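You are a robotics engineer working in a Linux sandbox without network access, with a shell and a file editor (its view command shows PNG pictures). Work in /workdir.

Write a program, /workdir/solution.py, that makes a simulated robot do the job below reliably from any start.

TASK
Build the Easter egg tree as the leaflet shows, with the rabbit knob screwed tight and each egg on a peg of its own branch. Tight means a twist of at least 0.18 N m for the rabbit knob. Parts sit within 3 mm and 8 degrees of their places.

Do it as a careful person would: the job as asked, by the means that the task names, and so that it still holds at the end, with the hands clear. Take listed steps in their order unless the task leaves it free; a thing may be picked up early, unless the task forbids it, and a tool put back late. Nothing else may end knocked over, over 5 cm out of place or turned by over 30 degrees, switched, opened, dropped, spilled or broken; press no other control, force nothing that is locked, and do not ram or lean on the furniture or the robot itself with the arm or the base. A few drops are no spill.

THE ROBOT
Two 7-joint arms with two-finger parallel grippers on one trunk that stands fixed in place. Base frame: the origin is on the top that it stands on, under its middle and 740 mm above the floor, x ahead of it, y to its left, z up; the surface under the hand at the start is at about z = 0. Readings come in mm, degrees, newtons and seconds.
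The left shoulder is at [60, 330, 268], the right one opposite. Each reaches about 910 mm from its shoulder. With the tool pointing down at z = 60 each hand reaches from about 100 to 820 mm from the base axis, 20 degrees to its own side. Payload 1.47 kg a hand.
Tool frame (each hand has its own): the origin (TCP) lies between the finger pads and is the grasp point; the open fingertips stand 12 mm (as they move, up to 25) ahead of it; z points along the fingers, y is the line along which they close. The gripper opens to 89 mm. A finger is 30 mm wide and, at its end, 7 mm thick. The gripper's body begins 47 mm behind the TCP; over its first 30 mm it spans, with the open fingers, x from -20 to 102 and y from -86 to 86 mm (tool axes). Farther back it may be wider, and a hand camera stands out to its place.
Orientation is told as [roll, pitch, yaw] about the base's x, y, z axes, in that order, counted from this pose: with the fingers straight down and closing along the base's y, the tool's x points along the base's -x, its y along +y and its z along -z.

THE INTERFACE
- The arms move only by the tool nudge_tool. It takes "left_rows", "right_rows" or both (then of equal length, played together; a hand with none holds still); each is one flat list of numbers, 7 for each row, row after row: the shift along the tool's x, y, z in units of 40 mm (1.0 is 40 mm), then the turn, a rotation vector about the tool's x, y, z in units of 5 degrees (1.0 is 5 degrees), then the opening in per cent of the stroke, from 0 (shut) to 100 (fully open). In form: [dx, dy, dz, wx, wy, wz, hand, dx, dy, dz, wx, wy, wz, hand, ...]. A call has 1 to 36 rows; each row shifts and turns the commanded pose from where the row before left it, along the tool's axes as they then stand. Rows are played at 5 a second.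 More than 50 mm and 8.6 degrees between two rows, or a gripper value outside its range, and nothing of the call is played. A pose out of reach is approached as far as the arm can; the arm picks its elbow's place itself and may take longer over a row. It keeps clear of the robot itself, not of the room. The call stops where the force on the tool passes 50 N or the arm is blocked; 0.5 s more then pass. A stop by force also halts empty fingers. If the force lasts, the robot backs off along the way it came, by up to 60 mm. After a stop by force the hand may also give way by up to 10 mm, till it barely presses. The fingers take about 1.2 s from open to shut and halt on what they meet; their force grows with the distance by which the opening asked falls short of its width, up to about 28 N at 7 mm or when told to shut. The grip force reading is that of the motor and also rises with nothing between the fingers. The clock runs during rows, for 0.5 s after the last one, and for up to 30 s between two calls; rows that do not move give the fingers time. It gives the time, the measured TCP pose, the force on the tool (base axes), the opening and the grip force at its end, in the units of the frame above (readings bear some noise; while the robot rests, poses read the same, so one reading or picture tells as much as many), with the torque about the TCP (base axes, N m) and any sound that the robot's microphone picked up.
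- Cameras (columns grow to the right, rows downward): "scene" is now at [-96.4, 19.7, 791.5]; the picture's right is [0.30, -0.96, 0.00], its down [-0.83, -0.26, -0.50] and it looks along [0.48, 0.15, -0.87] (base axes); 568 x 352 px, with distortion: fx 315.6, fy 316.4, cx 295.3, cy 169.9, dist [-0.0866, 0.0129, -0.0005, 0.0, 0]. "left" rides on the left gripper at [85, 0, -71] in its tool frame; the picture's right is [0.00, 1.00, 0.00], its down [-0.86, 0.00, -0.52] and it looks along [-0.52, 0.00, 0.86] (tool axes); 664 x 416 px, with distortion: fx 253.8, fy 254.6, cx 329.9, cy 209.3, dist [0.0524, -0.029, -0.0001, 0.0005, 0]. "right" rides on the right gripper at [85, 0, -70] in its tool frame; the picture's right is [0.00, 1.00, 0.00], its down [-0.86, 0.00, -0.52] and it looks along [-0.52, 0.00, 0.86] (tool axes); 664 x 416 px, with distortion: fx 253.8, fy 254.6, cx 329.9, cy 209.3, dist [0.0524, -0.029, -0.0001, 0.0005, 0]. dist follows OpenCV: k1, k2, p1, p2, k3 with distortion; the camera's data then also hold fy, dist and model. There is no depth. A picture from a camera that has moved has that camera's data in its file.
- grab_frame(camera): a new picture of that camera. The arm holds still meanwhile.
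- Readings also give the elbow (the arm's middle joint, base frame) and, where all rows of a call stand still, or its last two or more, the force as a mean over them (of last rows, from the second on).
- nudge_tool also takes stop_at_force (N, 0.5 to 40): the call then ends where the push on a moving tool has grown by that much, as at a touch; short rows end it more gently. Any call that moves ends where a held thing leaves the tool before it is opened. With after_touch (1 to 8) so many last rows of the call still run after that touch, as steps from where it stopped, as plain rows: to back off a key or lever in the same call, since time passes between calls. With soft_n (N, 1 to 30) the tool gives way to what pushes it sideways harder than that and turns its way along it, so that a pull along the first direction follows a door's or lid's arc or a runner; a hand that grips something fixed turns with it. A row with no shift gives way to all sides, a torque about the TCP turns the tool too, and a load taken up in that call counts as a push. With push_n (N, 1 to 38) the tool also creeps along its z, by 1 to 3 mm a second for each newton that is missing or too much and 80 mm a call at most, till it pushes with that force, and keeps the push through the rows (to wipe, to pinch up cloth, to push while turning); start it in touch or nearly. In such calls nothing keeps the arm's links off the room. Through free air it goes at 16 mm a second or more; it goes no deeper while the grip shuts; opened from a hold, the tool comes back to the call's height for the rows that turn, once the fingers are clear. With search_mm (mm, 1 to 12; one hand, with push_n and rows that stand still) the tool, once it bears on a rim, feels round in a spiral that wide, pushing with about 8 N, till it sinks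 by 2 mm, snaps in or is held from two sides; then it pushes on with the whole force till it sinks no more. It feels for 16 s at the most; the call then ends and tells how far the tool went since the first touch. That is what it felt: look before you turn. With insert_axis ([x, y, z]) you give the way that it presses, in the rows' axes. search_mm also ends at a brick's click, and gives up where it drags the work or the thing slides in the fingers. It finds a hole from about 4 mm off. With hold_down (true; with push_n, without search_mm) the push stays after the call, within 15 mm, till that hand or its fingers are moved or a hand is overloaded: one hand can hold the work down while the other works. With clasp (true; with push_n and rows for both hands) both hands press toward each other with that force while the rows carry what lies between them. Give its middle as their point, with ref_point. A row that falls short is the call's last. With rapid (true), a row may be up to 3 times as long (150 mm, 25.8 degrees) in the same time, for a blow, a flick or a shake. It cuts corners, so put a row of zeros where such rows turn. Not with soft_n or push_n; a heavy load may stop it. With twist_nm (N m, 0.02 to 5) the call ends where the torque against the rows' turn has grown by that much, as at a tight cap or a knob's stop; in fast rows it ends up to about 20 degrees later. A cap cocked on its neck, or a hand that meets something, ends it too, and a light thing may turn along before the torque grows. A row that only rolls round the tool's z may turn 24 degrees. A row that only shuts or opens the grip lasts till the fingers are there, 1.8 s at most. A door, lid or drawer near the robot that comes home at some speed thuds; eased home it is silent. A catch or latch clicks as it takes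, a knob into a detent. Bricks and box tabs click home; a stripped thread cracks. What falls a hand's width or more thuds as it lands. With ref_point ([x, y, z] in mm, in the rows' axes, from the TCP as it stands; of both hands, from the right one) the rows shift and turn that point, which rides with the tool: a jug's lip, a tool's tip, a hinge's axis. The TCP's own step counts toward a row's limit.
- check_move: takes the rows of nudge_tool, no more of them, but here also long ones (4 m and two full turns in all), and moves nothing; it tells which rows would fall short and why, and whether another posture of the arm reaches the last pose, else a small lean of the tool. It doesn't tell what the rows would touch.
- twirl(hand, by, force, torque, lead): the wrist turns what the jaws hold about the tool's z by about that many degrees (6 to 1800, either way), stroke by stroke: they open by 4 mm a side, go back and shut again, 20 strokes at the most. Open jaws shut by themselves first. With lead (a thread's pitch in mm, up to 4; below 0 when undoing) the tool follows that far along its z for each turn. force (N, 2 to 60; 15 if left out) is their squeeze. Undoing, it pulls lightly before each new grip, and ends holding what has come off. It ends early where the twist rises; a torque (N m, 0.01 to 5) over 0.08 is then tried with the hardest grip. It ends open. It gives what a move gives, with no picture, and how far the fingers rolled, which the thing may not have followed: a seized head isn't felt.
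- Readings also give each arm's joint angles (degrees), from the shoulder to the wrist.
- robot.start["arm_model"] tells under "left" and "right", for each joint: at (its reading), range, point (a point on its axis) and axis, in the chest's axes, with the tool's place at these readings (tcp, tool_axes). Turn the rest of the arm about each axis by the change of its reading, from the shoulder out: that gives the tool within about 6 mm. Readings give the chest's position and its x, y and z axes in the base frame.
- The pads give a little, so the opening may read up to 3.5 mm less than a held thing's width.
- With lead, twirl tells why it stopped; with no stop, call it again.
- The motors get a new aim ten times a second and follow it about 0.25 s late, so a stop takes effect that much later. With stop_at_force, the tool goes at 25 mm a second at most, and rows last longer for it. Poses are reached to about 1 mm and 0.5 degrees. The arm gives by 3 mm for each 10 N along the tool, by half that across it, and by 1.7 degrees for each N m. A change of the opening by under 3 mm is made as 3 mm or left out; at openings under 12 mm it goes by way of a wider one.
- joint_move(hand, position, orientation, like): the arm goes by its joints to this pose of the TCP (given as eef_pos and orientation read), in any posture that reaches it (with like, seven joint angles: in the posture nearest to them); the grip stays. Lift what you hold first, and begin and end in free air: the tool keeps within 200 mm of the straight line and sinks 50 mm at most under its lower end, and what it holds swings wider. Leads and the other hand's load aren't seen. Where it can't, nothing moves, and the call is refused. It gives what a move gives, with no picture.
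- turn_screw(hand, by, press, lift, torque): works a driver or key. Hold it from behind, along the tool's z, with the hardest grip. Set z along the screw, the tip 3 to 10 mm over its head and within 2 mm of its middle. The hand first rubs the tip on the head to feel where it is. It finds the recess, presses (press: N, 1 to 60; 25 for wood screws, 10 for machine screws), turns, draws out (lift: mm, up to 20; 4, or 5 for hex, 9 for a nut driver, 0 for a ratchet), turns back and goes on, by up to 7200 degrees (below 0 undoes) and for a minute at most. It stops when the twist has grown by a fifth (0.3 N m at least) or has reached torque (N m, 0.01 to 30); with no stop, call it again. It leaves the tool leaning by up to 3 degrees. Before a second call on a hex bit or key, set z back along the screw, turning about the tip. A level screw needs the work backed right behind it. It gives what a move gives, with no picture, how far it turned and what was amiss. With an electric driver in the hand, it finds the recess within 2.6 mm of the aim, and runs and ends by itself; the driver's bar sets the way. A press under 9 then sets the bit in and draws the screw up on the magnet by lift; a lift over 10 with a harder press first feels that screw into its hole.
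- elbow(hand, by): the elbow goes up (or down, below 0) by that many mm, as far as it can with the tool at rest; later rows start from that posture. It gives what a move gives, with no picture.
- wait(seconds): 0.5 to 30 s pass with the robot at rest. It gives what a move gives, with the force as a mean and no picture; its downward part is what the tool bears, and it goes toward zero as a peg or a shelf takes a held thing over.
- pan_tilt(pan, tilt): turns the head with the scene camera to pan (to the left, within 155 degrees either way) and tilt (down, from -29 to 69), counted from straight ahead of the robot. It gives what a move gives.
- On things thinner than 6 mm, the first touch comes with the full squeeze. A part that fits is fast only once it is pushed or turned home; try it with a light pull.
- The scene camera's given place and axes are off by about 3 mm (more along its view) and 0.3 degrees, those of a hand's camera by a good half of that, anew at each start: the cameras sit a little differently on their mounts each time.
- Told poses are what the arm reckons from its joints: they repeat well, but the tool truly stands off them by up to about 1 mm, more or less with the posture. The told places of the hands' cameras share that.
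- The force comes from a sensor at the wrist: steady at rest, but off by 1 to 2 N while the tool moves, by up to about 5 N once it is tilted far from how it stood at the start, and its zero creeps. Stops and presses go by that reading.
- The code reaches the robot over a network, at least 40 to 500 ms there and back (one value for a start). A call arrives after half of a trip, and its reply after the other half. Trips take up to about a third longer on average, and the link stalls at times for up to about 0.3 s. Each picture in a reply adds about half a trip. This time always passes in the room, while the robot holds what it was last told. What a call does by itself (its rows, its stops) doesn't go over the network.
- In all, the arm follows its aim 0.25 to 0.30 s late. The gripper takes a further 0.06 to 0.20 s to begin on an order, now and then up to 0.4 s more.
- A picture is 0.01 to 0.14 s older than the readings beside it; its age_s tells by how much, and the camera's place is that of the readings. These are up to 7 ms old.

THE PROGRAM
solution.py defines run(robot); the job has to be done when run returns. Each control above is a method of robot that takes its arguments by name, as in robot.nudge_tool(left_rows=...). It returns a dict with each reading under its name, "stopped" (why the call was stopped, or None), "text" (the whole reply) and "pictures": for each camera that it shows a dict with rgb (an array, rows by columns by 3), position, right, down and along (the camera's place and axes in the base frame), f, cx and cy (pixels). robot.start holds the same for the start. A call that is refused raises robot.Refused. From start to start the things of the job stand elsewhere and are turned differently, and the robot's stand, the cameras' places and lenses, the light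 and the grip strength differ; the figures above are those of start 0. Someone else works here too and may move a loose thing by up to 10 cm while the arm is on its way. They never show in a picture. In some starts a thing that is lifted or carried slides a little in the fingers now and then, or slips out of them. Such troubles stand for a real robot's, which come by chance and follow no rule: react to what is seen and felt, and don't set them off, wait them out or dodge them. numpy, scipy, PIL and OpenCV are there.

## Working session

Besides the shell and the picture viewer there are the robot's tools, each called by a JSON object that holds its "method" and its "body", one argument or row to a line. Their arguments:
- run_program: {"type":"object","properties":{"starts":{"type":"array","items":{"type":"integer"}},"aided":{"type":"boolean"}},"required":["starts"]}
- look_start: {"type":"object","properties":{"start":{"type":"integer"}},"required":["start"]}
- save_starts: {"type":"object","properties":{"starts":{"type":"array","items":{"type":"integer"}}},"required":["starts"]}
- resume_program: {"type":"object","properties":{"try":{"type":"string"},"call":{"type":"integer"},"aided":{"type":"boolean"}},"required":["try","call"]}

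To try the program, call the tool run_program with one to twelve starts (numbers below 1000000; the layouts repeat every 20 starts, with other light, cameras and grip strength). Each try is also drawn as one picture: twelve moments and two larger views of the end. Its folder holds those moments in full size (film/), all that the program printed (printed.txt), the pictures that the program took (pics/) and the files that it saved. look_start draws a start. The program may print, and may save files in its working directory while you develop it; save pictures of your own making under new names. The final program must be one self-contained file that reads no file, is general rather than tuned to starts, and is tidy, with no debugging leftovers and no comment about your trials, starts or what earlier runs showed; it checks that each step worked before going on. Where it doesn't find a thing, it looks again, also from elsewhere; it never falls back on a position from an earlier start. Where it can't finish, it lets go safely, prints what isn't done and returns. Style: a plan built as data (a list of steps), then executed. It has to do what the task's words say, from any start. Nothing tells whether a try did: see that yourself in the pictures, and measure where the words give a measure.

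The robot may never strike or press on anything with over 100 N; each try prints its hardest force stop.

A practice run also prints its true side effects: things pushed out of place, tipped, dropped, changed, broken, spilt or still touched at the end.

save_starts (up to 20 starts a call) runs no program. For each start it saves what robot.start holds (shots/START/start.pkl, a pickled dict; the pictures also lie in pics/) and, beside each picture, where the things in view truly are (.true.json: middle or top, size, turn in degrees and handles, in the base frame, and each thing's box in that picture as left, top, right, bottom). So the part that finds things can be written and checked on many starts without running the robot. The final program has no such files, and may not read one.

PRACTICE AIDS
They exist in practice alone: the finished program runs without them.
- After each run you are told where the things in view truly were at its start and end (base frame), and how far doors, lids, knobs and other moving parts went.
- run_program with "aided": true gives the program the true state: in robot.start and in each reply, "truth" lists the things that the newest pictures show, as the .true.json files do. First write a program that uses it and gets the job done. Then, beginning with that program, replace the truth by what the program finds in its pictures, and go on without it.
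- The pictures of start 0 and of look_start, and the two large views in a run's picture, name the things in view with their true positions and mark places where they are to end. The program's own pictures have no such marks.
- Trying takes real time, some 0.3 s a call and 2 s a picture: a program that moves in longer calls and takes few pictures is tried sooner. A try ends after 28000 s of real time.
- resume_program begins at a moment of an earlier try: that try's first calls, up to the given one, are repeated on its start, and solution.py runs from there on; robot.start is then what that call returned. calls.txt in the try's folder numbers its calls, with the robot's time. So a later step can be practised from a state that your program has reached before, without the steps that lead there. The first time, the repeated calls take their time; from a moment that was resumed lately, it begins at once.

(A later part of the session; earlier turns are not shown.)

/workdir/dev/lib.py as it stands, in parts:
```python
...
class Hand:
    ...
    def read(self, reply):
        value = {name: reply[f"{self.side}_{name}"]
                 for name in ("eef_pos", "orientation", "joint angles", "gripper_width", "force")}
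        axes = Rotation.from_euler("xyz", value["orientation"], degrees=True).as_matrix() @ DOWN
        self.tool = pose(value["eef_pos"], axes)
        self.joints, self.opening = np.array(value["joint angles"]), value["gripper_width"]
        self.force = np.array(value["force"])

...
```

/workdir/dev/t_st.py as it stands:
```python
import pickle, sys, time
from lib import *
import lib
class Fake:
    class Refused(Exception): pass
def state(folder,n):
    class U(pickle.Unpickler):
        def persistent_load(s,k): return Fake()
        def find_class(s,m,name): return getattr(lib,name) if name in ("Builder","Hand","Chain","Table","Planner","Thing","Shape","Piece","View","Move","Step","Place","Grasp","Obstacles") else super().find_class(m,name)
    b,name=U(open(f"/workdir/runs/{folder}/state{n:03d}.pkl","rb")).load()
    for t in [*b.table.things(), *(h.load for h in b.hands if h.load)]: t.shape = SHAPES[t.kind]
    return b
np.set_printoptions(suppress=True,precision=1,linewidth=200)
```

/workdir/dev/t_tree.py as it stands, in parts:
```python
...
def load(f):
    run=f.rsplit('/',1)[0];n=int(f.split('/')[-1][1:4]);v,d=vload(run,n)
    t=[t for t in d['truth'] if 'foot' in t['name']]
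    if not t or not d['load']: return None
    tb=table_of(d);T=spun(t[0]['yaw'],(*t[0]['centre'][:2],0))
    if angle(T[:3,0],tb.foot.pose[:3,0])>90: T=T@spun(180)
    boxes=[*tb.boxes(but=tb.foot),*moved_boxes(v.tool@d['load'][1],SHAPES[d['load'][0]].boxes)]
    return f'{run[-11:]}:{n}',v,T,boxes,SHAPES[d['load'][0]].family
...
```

{"method": "run_program", "body": {
  "starts": [0,1,2,3,24,25,26,27,28,29],
  "aided": true
}}

```text
start 0: the program crashed; ended at 860 s after 388 calls; force stops 0; side effects: none; picture: runs/035_start0/film.png
truly, at the start (base frame, mm): egg tree foot middle [415.0, 142.0, 105.0], turned -96.0 degrees; longest branch middle [383.0, 414.0, 13.0], turned 7.0 degrees; wooden bead middle [345.0, 2.0, 17.0], turned 91.0 degrees; pink peg egg middle [402.0, -136.0, 25.0], turned -86.0 degrees; pink peg egg middle [503.0, -200.0, 25.0], turned -98.0 degrees; long branch middle [350.0, 651.0, 13.0], turned -160.0 degrees; wooden bead middle [243.0, -37.0, 17.0], turned 82.0 degrees; blue peg egg middle [295.0, -263.0, 25.0], turned 132.0 degrees; blue peg egg middle [137.0, -42.0, 25.0], turned -175.0 degrees; short branch middle [284.0, 345.0, 13.0], turned -4.0 degrees; wooden bead middle [202.0, 217.0, 17.0], turned 77.0 degrees; yellow peg egg middle [319.0, -158.0, 25.0], turned 175.0 degrees; yellow peg egg middle [482.0, -69.0, 25.0], turned 48.0 degrees; shortest branch middle [394.0, 540.0, 13.0], turned 177.0 degrees; purple peg egg middle [246.0, -133.0, 25.0], turned -177.0 degrees; purple peg egg middle [469.0, -305.0, 25.0], turned 152.0 degrees
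truly, at the end (base frame, mm): egg tree foot middle [399.0, 144.0, 105.0], turned -96.0 degrees; longest branch middle [399.0, 144.0, 53.0], turned -96.0 degrees; wooden bead middle [399.0, 144.0, 119.0], turned 86.0 degrees; pink peg egg middle [402.0, -136.0, 25.0], turned -86.0 degrees; pink peg egg middle [503.0, -200.0, 25.0], turned -98.0 degrees; long branch middle [399.0, 144.0, 101.0], turned 174.0 degrees; wooden bead middle [243.0, -37.0, 17.0], turned 82.0 degrees; blue peg egg middle [295.0, -263.0, 25.0], turned 132.0 degrees; blue peg egg middle [137.0, -42.0, 25.0], turned -175.0 degrees; short branch middle [392.0, 582.0, 25.0], turned 49.0 degrees; wooden bead middle [399.0, 145.0, 71.0], turned 41.0 degrees; yellow peg egg middle [319.0, -158.0, 25.0], turned 175.0 degrees; yellow peg egg middle [482.0, -69.0, 25.0], turned 48.0 degrees; shortest branch middle [394.0, 540.0, 13.0], turned 168.0 degrees; purple peg egg middle [246.0, -133.0, 25.0], turned -177.0 degrees; purple peg egg middle [469.0, -305.0, 25.0], turned 152.0 degrees

start 1: the program ran to its end; ended at 622 s after 230 calls; force stops 0; side effects: none; picture: runs/035_start1/film.png
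truly, at the start (base frame, mm): egg tree foot middle [399.0, -111.0, 105.0], turned 12.0 degrees; longest branch middle [401.0, 122.0, 13.0], turned -4.0 degrees; wooden bead middle [384.0, -339.0, 17.0], turned -132.0 degrees; pink peg egg middle [411.0, -430.0, 25.0], turned -127.0 degrees; pink peg egg middle [405.0, -527.0, 25.0], turned -154.0 degrees; long branch middle [252.0, 326.0, 13.0], turned -82.0 degrees; wooden bead middle [226.0, -419.0, 17.0], turned -95.0 degrees; blue peg egg middle [237.0, -578.0, 25.0], turned 40.0 degrees; blue peg egg middle [494.0, -235.0, 25.0], turned 113.0 degrees; short branch middle [410.0, 40.0, 13.0], turned -179.0 degrees; wooden bead middle [209.0, -86.0, 17.0], turned -98.0 degrees; yellow peg egg middle [240.0, -179.0, 25.0], turned -53.0 degrees; yellow peg egg middle [623.0, -438.0, 25.0], turned 75.0 degrees; shortest branch middle [413.0, 215.0, 13.0], turned -4.0 degrees; purple peg egg middle [487.0, -322.0, 25.0], turned 176.0 degrees; purple peg egg middle [295.0, -480.0, 25.0], turned 5.0 degrees
truly, at the end (base frame, mm): egg tree foot middle [399.0, -111.0, 105.0], turned 12.0 degrees; longest branch middle [399.0, -111.0, 53.0], turned -168.0 degrees; wooden bead middle [399.0, -110.0, 119.0], turned -104.0 degrees; pink peg egg middle [411.0, -430.0, 25.0], turned -127.0 degrees; pink peg egg middle [405.0, -527.0, 25.0], turned -154.0 degrees; long branch middle [399.0, -111.0, 101.0], turned -78.0 degrees; wooden bead middle [226.0, -419.0, 17.0], turned -95.0 degrees; blue peg egg middle [237.0, -578.0, 25.0], turned 40.0 degrees; blue peg egg middle [494.0, -235.0, 25.0], turned 113.0 degrees; short branch middle [399.0, -110.0, 149.0], turned 12.0 degrees; wooden bead middle [398.0, -111.0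, 71.0], turned -131.0 degrees; yellow peg egg middle [240.0, -179.0, 25.0], turned -53.0 degrees; yellow peg egg middle [623.0, -438.0, 25.0], turned 75.0 degrees; shortest branch middle [414.0, 215.0, 13.0], turned -4.0 degrees; purple peg egg middle [487.0, -322.0, 25.0], turned 176.0 degrees; purple peg egg middle [295.0, -480.0, 25.0], turned 5.0 degrees
DROPPED longest branch [455. 145.  58.]
Setback in step 'put on longest branch': the longest branch slipped out of the right hand
Setback in step 'put on longest branch': the longest branch is not where it was seen
Setback in step 'put on longest branch': the longest branch is not where it was seen
DROPPED long branch [371.  29.  75.]
Setback in step 'put on long branch': the long branch slipped out of the right hand
DROPPED short branch [478. 151.  52.]
Setback in step 'put on short branch': the short branch slipped out of the right hand
18 steps done; t=622 cpu=85

start 2: the program ran to its end; ended at 365 s after 136 calls; force stops 0; side effects: none; picture: runs/035_start2/film.png
truly, at the start (base frame, mm): egg tree foot middle [329.0, 10.0, 105.0], turned -90.0 degrees; longest branch middle [280.0, 266.0, 13.0], turned -2.0 degrees; wooden bead middle [186.0, 76.0, 17.0], turned -134.0 degrees; pink peg egg middle [410.0, -136.0, 25.0], turned 0.0 degrees; pink peg egg middle [329.0, -325.0, 25.0], turned 124.0 degrees; long branch middle [436.0, 422.0, 13.0], turned -4.0 degrees; wooden bead middle [121.0, -211.0, 17.0], turned 147.0 degrees; blue peg egg middle [445.0, -309.0, 25.0], turned -88.0 degrees; blue peg egg middle [181.0, -316.0, 25.0], turned -95.0 degrees; short branch middle [312.0, 163.0, 13.0], turned 9.0 degrees; wooden bead middle [266.0, -393.0, 17.0], turned 71.0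 degrees; yellow peg egg middle [521.0, -259.0, 25.0], turned -37.0 degrees; yellow peg egg middle [220.0, -39.0, 25.0], turned 15.0 degrees; shortest branch middle [212.0, 419.0, 13.0], turned 95.0 degrees; purple peg egg middle [606.0, -315.0, 25.0], turned -154.0 degrees; purple peg egg middle [129.0, -93.0, 25.0], turned -162.0 degrees
truly, at the end (base frame, mm): egg tree foot middle [329.0, 10.0, 105.0], turned -90.0 degrees; longest branch middle [330.0, 10.0, 53.0], turned -90.0 degrees; wooden bead middle [329.0, 9.0, 71.0], turned -118.0 degrees; pink peg egg middle [410.0, -136.0, 25.0], turned 0.0 degrees; pink peg egg middle [329.0, -325.0, 25.0], turned 124.0 degrees; long branch middle [329.0, 10.0, 101.0], turned -180.0 degrees; wooden bead middle [329.0, 10.0, 119.0], turned 145.0 degrees; blue peg egg middle [445.0, -309.0, 25.0], turned -88.0 degrees; blue peg egg middle [181.0, -316.0, 25.0], turned -95.0 degrees; short branch middle [329.0, 10.0, 149.0], turned -90.0 degrees; wooden bead middle [266.0, -393.0, 17.0], turned 71.0 degrees; yellow peg egg middle [521.0, -259.0, 25.0], turned -37.0 degrees; yellow peg egg middle [220.0, -39.0, 25.0], turned 15.0 degrees; shortest branch middle [212.0, 419.0, 13.0], turned 95.0 degrees; purple peg egg middle [606.0, -315.0, 25.0], turned -154.0 degrees; purple peg egg middle [129.0, -93.0, 25.0], turned -162.0 degrees
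DROPPED longest branch [359. 168.  63.]
Setback in step 'put on longest branch': the longest branch slipped out of the right hand
DROPPED long branch [287. 213.  76.]
Setback in step 'put on long branch': the long branch slipped out of the left hand
12 steps done; t=365 cpu=36

start 3: the program ran to its end; ended at 637 s after 241 calls; force stops 0; side effects: none; picture: runs/035_start3/film.png
truly, at the start (base frame, mm): egg tree foot middle [282.0, 106.0, 105.0], turned 94.0 degrees; longest branch middle [389.0, 312.0, 13.0], turned 0.0 degrees; wooden bead middle [315.0, -87.0, 17.0], turned -93.0 degrees; pink peg egg middle [220.0, -151.0, 25.0], turned -4.0 degrees; pink peg egg middle [434.0, -119.0, 25.0], turned -157.0 degrees; long branch middle [415.0, 502.0, 13.0], turned 161.0 degrees; wooden bead middle [448.0, -318.0, 17.0], turned 115.0 degrees; blue peg egg middle [115.0, -184.0, 25.0], turned 121.0 degrees; blue peg egg middle [414.0, 125.0, 25.0], turned 175.0 degrees; short branch middle [393.0, 253.0, 13.0], turned -8.0 degrees; wooden bead middle [359.0, -371.0, 17.0], turned 47.0 degrees; yellow peg egg middle [370.0, -273.0, 25.0], turned 175.0 degrees; yellow peg egg middle [493.0, -56.0, 25.0], turned 88.0 degrees; shortest branch middle [279.0, 387.0, 13.0], turned -23.0 degrees; purple peg egg middle [414.0, 37.0, 25.0], turned 126.0 degrees; purple peg egg middle [121.0, -101.0, 25.0], turned -152.0 degrees
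truly, at the end (base frame, mm): egg tree foot middle [282.0, 107.0, 105.0], turned 93.0 degrees; longest branch middle [282.0, 107.0, 53.0], turned -87.0 degrees; pink peg egg middle [220.0, -151.0, 25.0], turned -4.0 degrees; pink peg egg middle [434.0, -119.0, 25.0], turned -157.0 degrees; long branch middle [282.0, 107.0, 101.0], turned 4.0 degrees; wooden bead middle [282.0, 107.0, 119.0], turned -177.0 degrees; blue peg egg middle [115.0, -184.0, 25.0], turned 121.0 degrees; blue peg egg middle [414.0, 125.0, 25.0], turned 175.0 degrees; short branch middle [282.0, 107.0, 149.0], turned -86.0 degrees; wooden bead middle [359.0, -371.0, 17.0], turned 47.0 degrees; yellow peg egg middle [370.0, -273.0, 25.0], turned 175.0 degrees; yellow peg egg middle [493.0, -56.0, 25.0], turned 88.0 degrees; shortest branch middle [278.0, 386.0, 13.0], turned -23.0 degrees; purple peg egg middle [414.0, 37.0, 25.0], turned 126.0 degrees; purple peg egg middle [121.0, -101.0, 25.0], turned -152.0 degrees; rabbit knob middle [480.0, -251.0, 15.0], turned 22.0 degrees
DROPPED longest branch [384. 523.  70.]
Setback in step 'put on longest branch': the longest branch slipped out of the left hand
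DROPPED long branch [334. 436.  48.]
Setback in step 'put on long branch': the long branch slipped out of the left hand
DROPPED short branch [370. 376.  75.]
Setback in step 'put on short branch': the short branch slipped out of the left hand
Setback in step 'put on short branch': the fingers did not close on the short branch
Setback in step 'put on short branch': no short branch is in sight
18 steps done; t=636 cpu=68

start 24: the program ran to its end; ended at 448 s after 181 calls; force stops 0; side effects: none; picture: runs/035_start24/film.png
truly, at the start (base frame, mm): egg tree foot middle [412.0, 98.0, 105.0], turned 42.0 degrees; longest branch middle [341.0, 311.0, 13.0], turned 0.0 degrees; wooden bead middle [411.0, -280.0, 17.0], turned -178.0 degrees; pink peg egg middle [211.0, -161.0, 25.0], turned -177.0 degrees; pink peg egg middle [563.0, -215.0, 25.0], turned 130.0 degrees; long branch middle [474.0, 457.0, 13.0], turned 11.0 degrees; wooden bead middle [478.0, -202.0, 17.0], turned 81.0 degrees; blue peg egg middle [465.0, -360.0, 25.0], turned -24.0 degrees; blue peg egg middle [437.0, -110.0, 25.0], turned -120.0 degrees; short branch middle [356.0, 249.0, 13.0], turned -1.0 degrees; wooden bead middle [514.0, -302.0, 17.0], turned -3.0 degrees; yellow peg egg middle [256.0, 134.0, 25.0], turned 111.0 degrees; yellow peg egg middle [256.0, -243.0, 25.0], turned -61.0 degrees; shortest branch middle [363.0, 376.0, 13.0], turned -3.0 degrees; purple peg egg middle [337.0, -84.0, 25.0], turned -125.0 degrees; purple peg egg middle [336.0, -294.0, 25.0], turned -44.0 degrees
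truly, at the end (base frame, mm): egg tree foot middle [412.0, 97.0, 105.0], turned 42.0 degrees; longest branch middle [412.0, 97.0, 53.0], turned -138.0 degrees; wooden bead middle [412.0, 97.0, 119.0], turned -138.0 degrees; pink peg egg middle [211.0, -161.0, 25.0], turned -177.0 degrees; pink peg egg middle [563.0, -215.0, 25.0], turned 130.0 degrees; long branch middle [412.0, 96.0, 90.0], turned -48.0 degrees; wooden bead middle [394.0, -234.0, 17.0], turned 80.0 degrees; blue peg egg middle [465.0, -360.0, 25.0], turned -24.0 degrees; blue peg egg middle [437.0, -110.0, 25.0], turned -120.0 degrees; short branch middle [411.0, 97.0, 149.0], turned 42.0 degrees; wooden bead middle [411.0, 97.0, 71.0], turned 99.0 degrees; yellow peg egg middle [256.0, 134.0, 25.0], turned 111.0 degrees; yellow peg egg middle [256.0, -243.0, 25.0], turned -61.0 degrees; shortest branch middle [363.0, 377.0, 13.0], turned -3.0 degrees; purple peg egg middle [337.0, -84.0, 25.0], turned -125.0 degrees; purple peg egg middle [336.0, -294.0, 25.0], turned -44.0 degrees
DROPPED longest branch [454. 386.  50.]
Setback in step 'put on longest branch': the longest branch slipped out of the left hand
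Setback in step 'put on bead': the fingers did not close on the bead
DROPPED long branch [387. 263.  73.]
Setback in step 'put on long branch': the long branch slipped out of the left hand
Setback in step 'make room': the long branch is not where it was seen
DROPPED short branch [291. 286.  71.]
Setback in step 'put on short branch': the short branch slipped out of the right hand
17 steps done; t=447 cpu=50

start 25: the program ran to its end; ended at 923 s after 341 calls; force stops 0; side effects: none; picture: runs/035_start25/film.png
truly, at the start (base frame, mm): egg tree foot middle [391.0, 117.0, 105.0], turned -71.0 degrees; longest branch middle [389.0, 262.0, 13.0], turned 0.0 degrees; wooden bead middle [309.0, -382.0, 17.0], turned -91.0 degrees; pink peg egg middle [368.0, -209.0, 25.0], turned 2.0 degrees; pink peg egg middle [303.0, -133.0, 25.0], turned 24.0 degrees; long branch middle [372.0, 437.0, 13.0], turned -162.0 degrees; wooden bead middle [279.0, -58.0, 17.0], turned -95.0 degrees; blue peg egg middle [364.0, -275.0, 25.0], turned 115.0 degrees; blue peg egg middle [166.0, -216.0, 25.0], turned -112.0 degrees; short branch middle [241.0, 68.0, 13.0], turned -102.0 degrees; wooden bead middle [355.0, -40.0, 17.0], turned 18.0 degrees; yellow peg egg middle [381.0, -476.0, 25.0], turned 142.0 degrees; yellow peg egg middle [273.0, -199.0, 25.0], turned 94.0 degrees; shortest branch middle [434.0, 318.0, 13.0], turned -168.0 degrees; purple peg egg middle [579.0, -351.0, 25.0], turned -123.0 degrees; purple peg egg middle [445.0, -299.0, 25.0], turned -10.0 degrees
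truly, at the end (base frame, mm): egg tree foot middle [391.0, 117.0, 105.0], turned -71.0 degrees; longest branch middle [392.0, 116.0, 53.0], turned -71.0 degrees; wooden bead middle [309.0, -382.0, 17.0], turned -91.0 degrees; pink peg egg middle [368.0, -209.0, 25.0], turned 2.0 degrees; pink peg egg middle [303.0, -133.0, 25.0], turned 24.0 degrees; long branch middle [422.0, 303.0, 16.0], turned 118.0 degrees; wooden bead middle [279.0, -58.0, 17.0], turned -95.0 degrees; blue peg egg middle [364.0, -275.0, 25.0], turned 115.0 degrees; blue peg egg middle [166.0, -216.0, 25.0], turned -112.0 degrees; short branch middle [241.0, 68.0, 13.0], turned -102.0 degrees; wooden bead middle [391.0, 117.0, 71.0], turned 83.0 degrees; yellow peg egg middle [381.0, -476.0, 25.0], turned 142.0 degrees; yellow peg egg middle [273.0, -199.0, 25.0], turned 94.0 degrees; shortest branch middle [433.0, 317.0, 13.0], turned -167.0 degrees; purple peg egg middle [579.0, -351.0, 25.0], turned -123.0 degrees; purple peg egg middle [445.0, -299.0, 25.0], turned -10.0 degrees
DROPPED longest branch [189.  77.  53.]
Setback in step 'put on longest branch': the longest branch slipped out of the left hand
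Setback in step 'put on longest branch': there is no room to take the longest branch
DROPPED long branch [439. 329.  55.]
Setback in step 'put on long branch': the long branch slipped out of the left hand
Setback in step 'put on long branch': the long branch is not where it was seen
Setback in step 'put on long branch': the long branch is not where it was seen
Setback in step 'put on long branch': no long branch is in sight
Setback in step 'put on long branch': the long branch is not where it was seen
Setback in step 'put on long branch': the long branch is not where it was seen
Setback in step 'put on long branch': no long branch is in sight
Setback in step 'put on long branch': the long branch is not where it was seen
Setback in step 'put on long branch': the long branch is not where it was seen
Not done: put on long branch; put on bead; put on short branch
25 steps done; t=923 cpu=145

start 26: the program ran to its end; ended at 484 s after 183 calls; force stops 0; side effects: none; picture: runs/035_start26/film.png
truly, at the start (base frame, mm): egg tree foot middle [374.0, 71.0, 105.0], turned -81.0 degrees; longest branch middle [394.0, 310.0, 13.0], turned -1.0 degrees; wooden bead middle [236.0, 66.0, 17.0], turned 51.0 degrees; pink peg egg middle [356.0, -156.0, 25.0], turned 85.0 degrees; pink peg egg middle [455.0, -331.0, 25.0], turned -23.0 degrees; long branch middle [410.0, 483.0, 13.0], turned 170.0 degrees; wooden bead middle [316.0, -244.0, 17.0], turned -176.0 degrees; blue peg egg middle [482.0, -193.0, 25.0], turned -82.0 degrees; blue peg egg middle [560.0, -253.0, 25.0], turned 24.0 degrees; short branch middle [162.0, 182.0, 13.0], turned 144.0 degrees; wooden bead middle [488.0, -24.0, 17.0], turned -98.0 degrees; yellow peg egg middle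 [417.0, -249.0, 25.0], turned -131.0 degrees; yellow peg egg middle [464.0, -93.0, 25.0], turned 46.0 degrees; shortest branch middle [372.0, 388.0, 13.0], turned -173.0 degrees; purple peg egg middle [205.0, -206.0, 25.0], turned -69.0 degrees; purple peg egg middle [559.0, -319.0, 25.0], turned 108.0 degrees
truly, at the end (base frame, mm): egg tree foot middle [373.0, 71.0, 105.0], turned -81.0 degrees; longest branch middle [373.0, 70.0, 53.0], turned 99.0 degrees; wooden bead middle [373.0, 72.0, 71.0], turned 59.0 degrees; pink peg egg middle [356.0, -156.0, 25.0], turned 85.0 degrees; pink peg egg middle [455.0, -331.0, 25.0], turned -23.0 degrees; long branch middle [373.0, 71.0, 101.0], turned 9.0 degrees; wooden bead middle [373.0, 71.0, 119.0], turned -121.0 degrees; blue peg egg middle [482.0, -193.0, 25.0], turned -82.0 degrees; blue peg egg middle [560.0, -253.0, 25.0], turned 24.0 degrees; short branch middle [373.0, 71.0, 149.0], turned 99.0 degrees; wooden bead middle [488.0, -24.0, 17.0], turned -98.0 degrees; yellow peg egg middle [417.0, -249.0, 25.0], turned -131.0 degrees; yellow peg egg middle [464.0, -93.0, 25.0], turned 46.0 degrees; shortest branch middle [372.0, 388.0, 13.0], turned -173.0 degrees; purple peg egg middle [205.0, -206.0, 25.0], turned -69.0 degrees; purple peg egg middle [559.0, -319.0, 25.0], turned 108.0 degrees
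DROPPED longest branch [409. 378.  46.]
Setback in step 'put on longest branch': the longest branch slipped out of the left hand
Setback in step 'put on longest branch': the longest branch is not where it was seen
DROPPED long branch [424. 303.  49.]
Setback in step 'put on long branch': the long branch slipped out of the left hand
Setback in step 'put on long branch': the long branch is not where it was seen
Setback in step 'put on long branch': the fingers did not close on the long branch
DROPPED short branch [396. 297.  59.]
Setback in step 'put on short branch': the short branch slipped out of the right hand
20 steps done; t=483 cpu=55

start 27: the program crashed; ended at 974 s after 344 calls; force stops 0; side effects: none; picture: runs/035_start27/film.png
truly, at the start (base frame, mm): egg tree foot middle [375.0, 107.0, 105.0], turned -81.0 degrees; longest branch middle [315.0, 308.0, 13.0], turned 1.0 degrees; wooden bead middle [506.0, -349.0, 17.0], turned -174.0 degrees; pink peg egg middle [233.0, -39.0, 25.0], turned 172.0 degrees; pink peg egg middle [292.0, -78.0, 25.0], turned -102.0 degrees; long branch middle [547.0, 393.0, 13.0], turned 172.0 degrees; wooden bead middle [500.0, 139.0, 17.0], turned 169.0 degrees; blue peg egg middle [610.0, -354.0, 25.0], turned -2.0 degrees; blue peg egg middle [220.0, -179.0, 25.0], turned -61.0 degrees; short branch middle [412.0, 252.0, 13.0], turned -1.0 degrees; wooden bead middle [380.0, -79.0, 17.0], turned -123.0 degrees; yellow peg egg middle [384.0, -242.0, 25.0], turned 105.0 degrees; yellow peg egg middle [385.0, -176.0, 25.0], turned 7.0 degrees; shortest branch middle [498.0, 487.0, 13.0], turned -9.0 degrees; purple peg egg middle [620.0, -202.0, 25.0], turned 154.0 degrees; purple peg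 egg middle [222.0, -309.0, 25.0], turned 44.0 degrees
truly, at the end (base frame, mm): egg tree foot middle [375.0, 107.0, 105.0], turned -81.0 degrees; longest branch middle [451.0, 306.0, 28.0], turned -139.0 degrees; wooden bead middle [506.0, -349.0, 17.0], turned -174.0 degrees; pink peg egg middle [233.0, -39.0, 25.0], turned 172.0 degrees; pink peg egg middle [292.0, -78.0, 25.0], turned -102.0 degrees; long branch middle [547.0, 393.0, 13.0], turned 172.0 degrees; wooden bead middle [181.0, 166.0, 17.0], turned -164.0 degrees; blue peg egg middle [610.0, -354.0, 25.0], turned -2.0 degrees; blue peg egg middle [220.0, -179.0, 25.0], turned -61.0 degrees; short branch middle [412.0, 250.0, 13.0], turned -1.0 degrees; wooden bead middle [380.0, -79.0, 17.0], turned -123.0 degrees; yellow peg egg middle [384.0, -242.0, 25.0], turned 105.0 degrees; yellow peg egg middle [385.0, -176.0, 25.0], turned 7.0 degrees; shortest branch middle [498.0, 487.0, 13.0], turned -9.0 degrees; purple peg egg middle [620.0, -202.0, 25.0], turned 154.0 degrees; purple peg egg middle [222.0, -309.0, 25.0], turned 44.0 degrees

start 28: the program crashed; ended at 956 s after 388 calls; force stops 0; side effects: none; picture: runs/035_start28/film.png
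truly, at the start (base frame, mm): egg tree foot middle [262.0, 208.0, 105.0], turned 169.0 degrees; longest branch middle [502.0, 405.0, 13.0], turned -2.0 degrees; wooden bead middle [245.0, -181.0, 17.0], turned 28.0 degrees; pink peg egg middle [416.0, -177.0, 25.0], turned -109.0 degrees; pink peg egg middle [380.0, -87.0, 25.0], turned -144.0 degrees; long branch middle [183.0, 480.0, 13.0], turned 38.0 degrees; wooden bead middle [359.0, 5.0, 17.0], turned 179.0 degrees; blue peg egg middle [141.0, 16.0, 25.0], turned 165.0 degrees; blue peg egg middle [461.0, 106.0, 25.0], turned 153.0 degrees; short branch middle [401.0, 324.0, 13.0], turned 1.0 degrees; wooden bead middle [622.0, -258.0, 17.0], turned 121.0 degrees; yellow peg egg middle [579.0, -109.0, 25.0], turned 28.0 degrees; yellow peg egg middle [243.0, -77.0, 25.0], turned 136.0 degrees; shortest branch middle [461.0, 478.0, 13.0], turned -24.0 degrees; purple peg egg middle [430.0, -260.0, 25.0], turned -92.0 degrees; purple peg egg middle [353.0, -252.0, 25.0], turned 179.0 degrees
truly, at the end (base frame, mm): egg tree foot middle [300.0, 188.0, 105.0], turned -166.0 degrees; longest branch middle [193.0, 469.0, 28.0], turned 172.0 degrees; wooden bead middle [245.0, -181.0, 17.0], turned 28.0 degrees; pink peg egg middle [416.0, -177.0, 25.0], turned -109.0 degrees; pink peg egg middle [380.0, -87.0, 25.0], turned -144.0 degrees; long branch middle [183.0, 480.0, 13.0], turned 38.0 degrees; wooden bead middle [359.0, 5.0, 17.0], turned 179.0 degrees; blue peg egg middle [141.0, 16.0, 25.0], turned 165.0 degrees; blue peg egg middle [461.0, 106.0, 25.0], turned 153.0 degrees; short branch middle [401.0, 324.0, 13.0], turned 1.0 degrees; wooden bead middle [622.0, -258.0, 17.0], turned 121.0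 degrees; yellow peg egg middle [579.0, -109.0, 25.0], turned 28.0 degrees; yellow peg egg middle [243.0, -77.0, 25.0], turned 136.0 degrees; shortest branch middle [461.0, 478.0, 13.0], turned -24.0 degrees; purple peg egg middle [430.0, -260.0, 25.0], turned -92.0 degrees; purple peg egg middle [353.0, -252.0, 25.0], turned 179.0 degrees

start 29: the program ran to its end; ended at 685 s after 240 calls; force stops 0; side effects: none; picture: runs/035_start29/film.png
truly, at the start (base frame, mm): egg tree foot middle [350.0, -34.0, 105.0], turned -89.0 degrees; longest branch middle [316.0, 200.0, 13.0], turned 5.0 degrees; wooden bead middle [228.0, -279.0, 17.0], turned 27.0 degrees; pink peg egg middle [499.0, -315.0, 25.0], turned 131.0 degrees; pink peg egg middle [335.0, -215.0, 25.0], turned 126.0 degrees; long branch middle [475.0, 408.0, 13.0], turned -35.0 degrees; wooden bead middle [432.0, -247.0, 17.0], turned -162.0 degrees; blue peg egg middle [150.0, -71.0, 25.0], turned 46.0 degrees; blue peg egg middle [261.0, -175.0, 25.0], turned 94.0 degrees; short branch middle [166.0, 49.0, 13.0], turned 28.0 degrees; wooden bead middle [462.0, -415.0, 17.0], turned 102.0 degrees; yellow peg egg middle [232.0, -86.0, 25.0], turned 54.0 degrees; yellow peg egg middle [382.0, -432.0, 25.0], turned 71.0 degrees; shortest branch middle [429.0, 270.0, 13.0], turned 176.0 degrees; purple peg egg middle [159.0, -333.0, 25.0], turned -158.0 degrees; purple peg egg middle [360.0, -338.0, 25.0], turned 77.0 degrees
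truly, at the end (base frame, mm): egg tree foot middle [349.0, -36.0, 105.0], turned -89.0 degrees; longest branch middle [350.0, -36.0, 53.0], turned -89.0 degrees; wooden bead middle [292.0, -224.0, 17.0], turned 27.0 degrees; pink peg egg middle [499.0, -315.0, 25.0], turned 131.0 degrees; pink peg egg middle [335.0, -215.0, 25.0], turned 126.0 degrees; long branch middle [349.0, -36.0, 101.0], turned -179.0 degrees; wooden bead middle [350.0, -36.0, 119.0], turned -70.0 degrees; blue peg egg middle [150.0, -71.0, 25.0], turned 46.0 degrees; blue peg egg middle [261.0, -175.0, 25.0], turned 94.0 degrees; short branch middle [349.0, -37.0, 149.0], turned 91.0 degrees; wooden bead middle [350.0, -37.0, 71.0], turned 178.0 degrees; yellow peg egg middle [232.0, -86.0, 25.0], turned 54.0 degrees; yellow peg egg middle [382.0, -432.0, 25.0], turned 71.0 degrees; shortest branch middle [429.0, 270.0, 13.0], turned 175.0 degrees; purple peg egg middle [159.0, -333.0, 25.0], turned -158.0 degrees; purple peg egg middle [360.0, -338.0, 25.0], turned 77.0 degrees
DROPPED longest branch [153.  48.  53.]
Setback in step 'put on longest branch': the longest branch slipped out of the right hand
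Setback in step 'put on bead': the fingers did not close on the bead
DROPPED long branch [389. 277.  73.]
Setback in step 'put on long branch': the long branch slipped out of the left hand
Setback in step 'put on long branch': the fingers did not close on the long branch
Setback in step 'put on long branch': the long branch is not where it was seen
DROPPED short branch [336. 203.  72.]
Setback in step 'put on short branch': the short branch slipped out of the right hand
20 steps done; t=684 cpu=60
```

```bash
cd /workdir/runs; for s in 0 27 28; do echo "== $s"; head -8 035_start$s/watchdog.txt | cut -c1-120; grep 'DROPPED\|Setback\|Trace' 035_start$s/log.txt | cut -c1-120 | uniq -c; done; cd ../dev; cat > /tmp/g.py <<'E'
from pv import *
import glob,re
for s in (0,24,25,27,28):
    d=f'/workdir/runs/035_start{s}';L=open(d+'/log.txt').read().split('\n');k=max(i for i,l in enumerate(L) if l.startswith('DROPPED') and (s!=24 or 'long branch' in l));kind=L[k][8:].split(' [')[0]
    print('==',s,L[k]);c=0
    for i in range(k,len(L)):
        m=re.match(r'  #(\d+) picture (\w+)',L[i])
        if L[i].startswith((' PICK','Setback')): print('     ',L[i][:130]);c+=1
        if m and c<4:
            st=pickle.load(open(f'{d}/v{int(m[1]):03d}.pkl','rb'));t=[(x['centre'],x['yaw'],x['tilt']) for x in st['truth'] if x['name']==kind]
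            seen=next((l for l in L[i+1:i+4] if l.startswith('   seen')),'')
            print('  ',m[1],m[2],t if c<2 and int(m[1])%5==0 or i<k+14 else '',[x for x in seen[8:].split('; ') if 'branch' in x])
        if c>=4: break
E
PYTHONPATH=.:$PYTHONPATH timeout 100 python3 /tmp/g.py | grep -v '^   [0-9]* [a-z]*  \[\]$' | cut -c1-190 | head -90
```

```text
== 0
Timeout (0:25:00)!
Thread 0x00007f4bc4aa9780 (most recent call first):
  File "solution.py", line 2209 in f
  File "solution.py", line 1670 in look
  File "solution.py", line 2228 in g
      1 Setback in step 'put on longest branch': the fingers did not close on the longest branch
      1 DROPPED longest branch [390. 382.  57.]
      1 Setback in step 'put on longest branch': the longest branch slipped out of the left hand
      1 DROPPED long branch [335. 564.  50.]
      1 Setback in step 'put on long branch': the long branch slipped out of the left hand
      1 Setback in step 'put on long branch': the fingers did not close on the long branch
      1 Setback in step 'put on long branch': the long branch is not where it was seen
      1 Setback in step 'put on long branch': the long branch does not go down to its place
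      1 DROPPED short branch [388. 567.  61.]
      1 Setback in step 'put on short branch': the short branch slipped out of the left hand
      1 Setback in step 'put on short branch': no short branch is in sight
== 27
Timeout (0:25:00)!
Thread 0x00007fb88433e780 (most recent call first):
  File "solution.py", line 2209 in f
  File "solution.py", line 1670 in look
  File "solution.py", line 2228 in g
      1 DROPPED longest branch [468. 307.  66.]
      1 Setback in step 'put on longest branch': the longest branch slipped out of the left hand
      6 Setback in step 'put on longest branch': no longest branch is in sight
== 28
Timeout (0:25:00)!
Thread 0x00007f57628ab780 (most recent call first):
  File "solution.py", line 2209 in f
  File "solution.py", line 1126 in call
  File "solution.py", line 1180 in swing
      1 DROPPED longest branch [187. 440.  66.]
      1 Setback in step 'put on longest branch': the longest branch slipped out of the left hand
      6 Setback in step 'put on longest branch': no longest branch is in sight
== 0 DROPPED short branch [388. 567.  61.]
      Setback in step 'put on short branch': the short branch slipped out of the left hand
   293 left [([392.0, 582.0, 25.0], 49.0, 86)] ['shortest branch 393.6 540.8']
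   297 scene [([392.0, 582.0, 25.0], 49.0, 86)] ['shortest branch 393.6 540.8']
   299 left  ['shortest branch 393.6 540.8']
   305 left [([392.0, 582.0, 25.0], 49.0, 86)] ['shortest branch 393.6 540.8']
   311 left  ['shortest branch 393.6 540.8']
   320 right [([392.0, 582.0, 25.0], 49.0, 86)] []
   329 left  ['shortest branch 393.6 540.8']
   335 left [([392.0, 582.0, 25.0], 49.0, 86)] ['shortest branch 393.6 540.8']
      Setback in step 'put on short branch': no short branch is in sight
   347 scene  ['shortest branch 393.6 540.8']
   349 left  ['shortest branch 393.6 540.8']
   355 left  ['shortest branch 393.6 540.8']
   361 left  ['shortest branch 393.6 540.8']
   376 right  ['shortest branch 393.6 540.8']
   379 left  ['shortest branch 393.6 540.8']
   385 left  ['shortest branch 393.6 540.8']
== 24 DROPPED long branch [387. 263.  73.]
      Setback in step 'put on long branch': the long branch slipped out of the left hand
   91 left [([393.0, 263.0, 16.0], 29.0, 176)] ['long branch 393.4 263.4', 'shortest branch 363.5 377.0']
   95 scene [([393.0, 263.0, 16.0], 29.0, 176)] ['long branch 406.8 269.8', 'shortest branch 363.5 377.0', 'short branch 356.5 248.9', 'long branch 393.4 263.4']
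       PICK #95 t=235 long branch [407. 270.   7.] left c=13.2 off=50 lean=-0 roll=34>25 J3=0 aside=60 to [218. -17.  27.]
   99 left  ['long branch 393.4 264.0', 'shortest branch 363.4 377.2', 'short branch 356.8 250.7']
      Setback in step 'make room': the long branch is not where it was seen
   100 left  ['long branch 393.4 264.0', 'shortest branch 363.3 377.2', 'short branch 356.8 250.7']
   104 scene  ['shortest branch 363.3 377.2', 'short branch 356.8 250.7', 'long branch 393.4 264.0']
       PICK #104 t=262 long branch [393. 264.  21.] right c=6.0 off=76 lean=-0 roll=145>73 J3=-0 aside=60 to [362. 156. 115.]
== 25 DROPPED long branch [439. 329.  55.]
      Setback in step 'put on long branch': the long branch slipped out of the left hand
   87 left [([422.0, 303.0, 16.0], 118.0, 180)] ['shortest branch 433.7 317.0']
   91 scene [([422.0, 303.0, 16.0], 118.0, 180)] ['long branch 434.9 305.2', 'short branch 241.0 67.8', 'shortest branch 433.7 317.0']
       PICK #91 t=245 long branch [435. 305.   7.] left c=7.0 off=76 lean=-0 roll=-49>-118 J3=-0 aside=60 to [319.  91. 115.]
   95 left  ['shortest branch 433.1 316.6']
      Setback in step 'put on long branch': the long branch is not where it was seen
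   96 left  ['shortest branch 433.2 316.6']
   100 scene  ['short branch 241.0 67.8', 'shortest branch 433.2 316.6']
   102 left  ['shortest branch 433.2 316.6', 'short branch 241.0 67.8']
   105 right  ['short branch 241.0 67.8']
   108 left  ['short branch 241.0 67.8', 'shortest branch 433.2 316.6']
   111 right  ['short branch 241.0 67.8']
   114 left  ['shortest branch 433.2 316.6']
   117 right  ['short branch 241.0 67.8', 'shortest branch 433.2 316.6']
   120 left  ['short branch 241.0 67.8']
   123 right  ['short branch 241.0 67.8']
   126 left  ['shortest branch 433.2 316.6']
   132 left  ['long branch 414.6 306.3', 'shortest branch 433.2 316.6', 'shortest branch 433.2 316.6', 'short branch 241.0 67.8']
       PICK #132 t=356 long branch [415. 306.   7.] left c=14.0 off=76 lean=-0 roll=111>44 J3=-0 aside=60 to [463. 141. 115.]
== 27 DROPPED longest branch [468. 307.  66.]
      Setback in step 'put on longest branch': the longest branch slipped out of the left hand
   34 left [([451.0, 306.0, 28.0], -139.0, 90)] ['long branch 546.7 391.7', 'short branch 412.0 250.1']
   38 scene [([451.0, 306.0, 28.0], -139.0, 90)] ['shortest branch 498.0 485.8', 'long branch 546.7 391.7', 'short branch 412.0 250.1']
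   40 left [([451.0, 306.0, 28.0], -139.0, 90)] ['long branch 547.9 393.0', 'short branch 412.0 250.1', 'shortest branch 499.3 487.4']
   46 left  ['shortest branch 499.3 487.4', 'long branch 547.9 393.0', 'short branch 412.0 250.1']
   52 left  ['long branch 547.9 393.0', 'shortest branch 499.3 487.4', 'short branch 412.0 250.1']
   55 right [([451.0, 306.0, 28.0], -139.0, 90)] ['short branch 412.0 250.1', 'long branch 547.9 393.0', 'shortest branch 499.3 487.4']
   64 left  ['long branch 545.7 393.1', 'shortest branch 497.2 487.4', 'short branch 412.0 250.1']
   70 left [([451.0, 306.0, 28.0], -139.0, 90)] ['long branch 545.7 393.1', 'shortest branch 497.2 487.4', 'short branch 412.0 250.1']
   73 right  ['short branch 412.0 250.1']
   76 left  ['shortest branch 497.2 487.4', 'long branch 545.7 393.1', 'short branch 412.0 250.1']
   79 right  ['short branch 412.0 250.1']
   82 left  ['short branch 412.0 250.1', 'long branch 545.7 393.1', 'shortest branch 497.2 487.4']
   85 right [([451.0, 306.0, 28.0], -139.0, 90)] []
      Setback in step 'put on longest branch': no longest branch is in sight
   88 scene  ['shortest branch 497.2 487.4', 'long branch 545.7 393.1', 'short branch 412.0 250.1']
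   90 left  ['short branch 412.0 250.1', 'shortest branch 497.2 487.4', 'long branch 548.6 393.3']
   96 left  ['shortest branch 497.2 487.4', 'long branch 548.6 393.3', 'short branch 412.0 250.1']
   102 left  ['long branch 547.5 395.5', 'short branch 412.0 250.1', 'shortest branch 498.8 489.4']
   114 left  ['long branch 546.5 393.1', 'short branch 412.0 250.1']
   117 right  ['long branch 546.5 393.1', 'short branch 412.0 250.1', 'shortest branch 498.8 489.4']
   120 left  ['shortest branch 498.8 489.4', 'long branch 546.5 393.1', 'short branch 412.0 250.1']
   123 right  ['short branch 412.0 250.1']
   126 left  ['long branch 546.2 394.6', 'shortest branch 497.5 488.7', 'short branch 412.0 250.1']
   135 right  ['short branch 412.0 250.1']
      Setback in step 'put on longest branch': no longest branch is in sight
   138 scene  ['shortest branch 497.5 488.7', 'short branch 412.0 250.1', 'long branch 546.2 394.6']
   140 left  ['short branch 412.0 250.1', 'long branch 548.2 394.1', 'shortest branch 499.6 488.7']
   146 left  ['shortest branch 499.6 488.7', 'long branch 548.2 394.1', 'short branch 412.0 250.1']
   152 left  ['long branch 548.2 394.1', 'shortest branch 498.2 488.9', 'short branch 412.0 250.1']
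   155 right  ['short branch 412.0 250.1']
   164 left  ['long branch 546.0 392.6', 'short branch 412.0 250.1', 'shortest branch 497.6 486.8']
   167 right  ['shortest branch 497.6 486.8', 'long branch 546.0 392.6', 'short branch 412.0 250.1']
   170 left  ['shortest branch 497.6 486.8', 'long branch 546.0 392.6', 'short branch 412.0 250.1']
   173 right  ['short branch 412.0 250.1']
   176 left  ['long branch 546.0 392.6', 'shortest branch 497.2 487.7', 'short branch 412.0 250.1']
   182 left  ['short branch 412.0 250.1']
      Setback in step 'put on longest branch': no longest branch is in sight
== 28 DROPPED longest branch [187. 440.  66.]
      Setback in step 'put on longest branch': the longest branch slipped out of the left hand
   36 left [([193.0, 469.0, 28.0], 172.0, 85)] ['long branch 184.0 479.4']
```

```bash
cp /workdir/dev/final_v1.py /workdir/solution.py; cd /workdir/dev; ls; wc -l p[0-9]*.py final_v1.py; for f in p[0-9]*.py; do diff old9/$f $f; done
```

```text
_r.py
base.py
bias3.pkl
build.sh
catch.pkl
debug.py
det3.txt
det4.txt
det5.txt
det_new.txt
det_old.txt
drop.py
drop2.py
drop3.py
e1.py
e2.py
e3.py
e4.py
e5.py
e6.py
e7.py
e8.py
e9.py
ed.py
eggs.pkl
final_v1.py
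lg.sh
lib.py
m.py
mo.py
old1
old2
old3
old4
old5
old6
old7
old8
old9
oldlib.py
p0_head.py
p1_geom.py
p2_parts.py
p3_view.py
p4_hand.py
p5_arm.py
p6_find.py
p7_robot.py
p8_plan.py
p90_cell.py
p91_job.py
pl.sh
plan_a.txt
plan_all.txt
plan_b.txt
pv.py
r.py
reg0.txt
reg1.txt
reg2.txt
reg3.txt
reg4.txt
reg5.txt
res.sh
t_arm.py
t_bias.py
t_bias2.py
t_bias3.py
t_cal.py
t_cal2.py
t_cal3.py
t_catch.py
t_col.py
t_col2.py
t_det.py
t_det2.py
t_dim.py
t_dim2.py
t_dim3.py
t_dir.py
t_egg.py
t_egg2.py
t_egg3.py
t_egg4.py
t_egg5.py
t_ex.py
t_fing.py
t_fing2.py
t_fit.py
t_foot.py
t_half.py
t_id.py
t_id2.py
t_k.py
t_k2.py
t_k3.py
t_kin.py
t_kn.py
t_leaf.py
t_leaf2.py
t_load.py
t_load2.py
t_map.py
t_mv.py
t_plan.py
t_pole.py
t_prop.py
t_reg.py
t_rel.py
t_show.py
t_slide.py
t_st.py
t_tree.py
t_tree2.py
t_unused.py
t_up.py
t_wall.py
t_why.py
t_x.py
tools.py
vt.py
why.py
    19 p0_head.py
   115 p1_geom.py
   129 p2_parts.py
   263 p3_view.py
    67 p4_hand.py
   148 p5_arm.py
   341 p6_find.py
   155 p7_robot.py
   390 p8_plan.py
   289 p90_cell.py
   279 p91_job.py
  2181 final_v1.py
  4376 total
116a117,121
>     def propped(self):
>         """Whether it is a branch that lies the right way up, but not flat on the table."""
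>         return self.shape.family == "branch" and self.upright and self.pose[2, 3] > 4
> 
>     @property
63c63
<     """Poses of a branch that may cover these spots, by itself or together with another one that it touches."""
---
>     """Level poses of a branch that may cover these spots, by itself or together with another one that it touches."""
70,71c70
<     flat = [middle @ pose((share * excess, 0, 0)) for share in ((0, 0.5, -0.5) if tangled else (0,))]
<     return [*flat, *(rolled(T, roll) for T in flat for roll in (90, -90, 125, -125))]
---
>     return [middle @ pose((share * excess, 0, 0)) for share in ((0, 0.5, -0.5) if tangled else (0,))]
76c75
<     spots = view.on_level(pixels, ground + shape.middle)[:, :2].astype(np.float32)
---
>     spots, higher = (view.on_level(pixels, ground + shape.middle + up)[:, :2].astype(np.float32) for up in (0, 12))
78c77,79
<         return branch_guesses(shape, spots, ground)
---
>         flat, raised = branch_guesses(shape, spots, ground), branch_guesses(shape, higher, ground + 12)
>         return [*flat, *(rolled(T, roll) for T in flat for roll in (90, -90, 125, -125)),
>                 *(T @ pose(axes=turn((0, tilt, 0))) for T in raised for tilt in (0, 7, -7))]
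89,90c90,91
<     """Fits a thing that rests on level ground to one view."""
<     shape = thing.shape
---
>     """Fits a thing to one view; only a propped one may change its height and its tilt."""
>     shape, free = thing.shape, 4 * thing.propped
92,93c93
<     sigma = np.array([reach, reach, 0, 0, 0, spin], float)
<     found = fit(view, thing.pose, shape, sigma, other_boxes, reach)
---
>     found = fit(view, thing.pose, shape, (reach, reach, free, free, free, spin), other_boxes, reach)
94a95,99
>     if free:
>         level = spun(heading(found.pose[:3, 0]), found.pose[:3, 3])
>         if not seen.propped:
>             return measure(Thing(thing.kind, shifted(level, -level[2, 3] * Z)), view, other_boxes, reach)
>         seen.pose = level @ pose(axes=turn((0, angle(found.pose[:3, 0], Z) - 90, 0)))
157c162
<         fallen = family != "knob" and not trial.upright
---
>         fallen = family != "knob" and (seen.thing.propped or not trial.upright)
300c305
<                     and (old.kind == thing.kind or old not in shown)]
---
>                     and (old.kind == thing.kind or (old not in shown and parallel(old, thing)))]
324a330,333
> 
> 
> def parallel(a, b):
>     return abs(a.pose[:3, 0] @ b.pose[:3, 0]) > 0.95
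```

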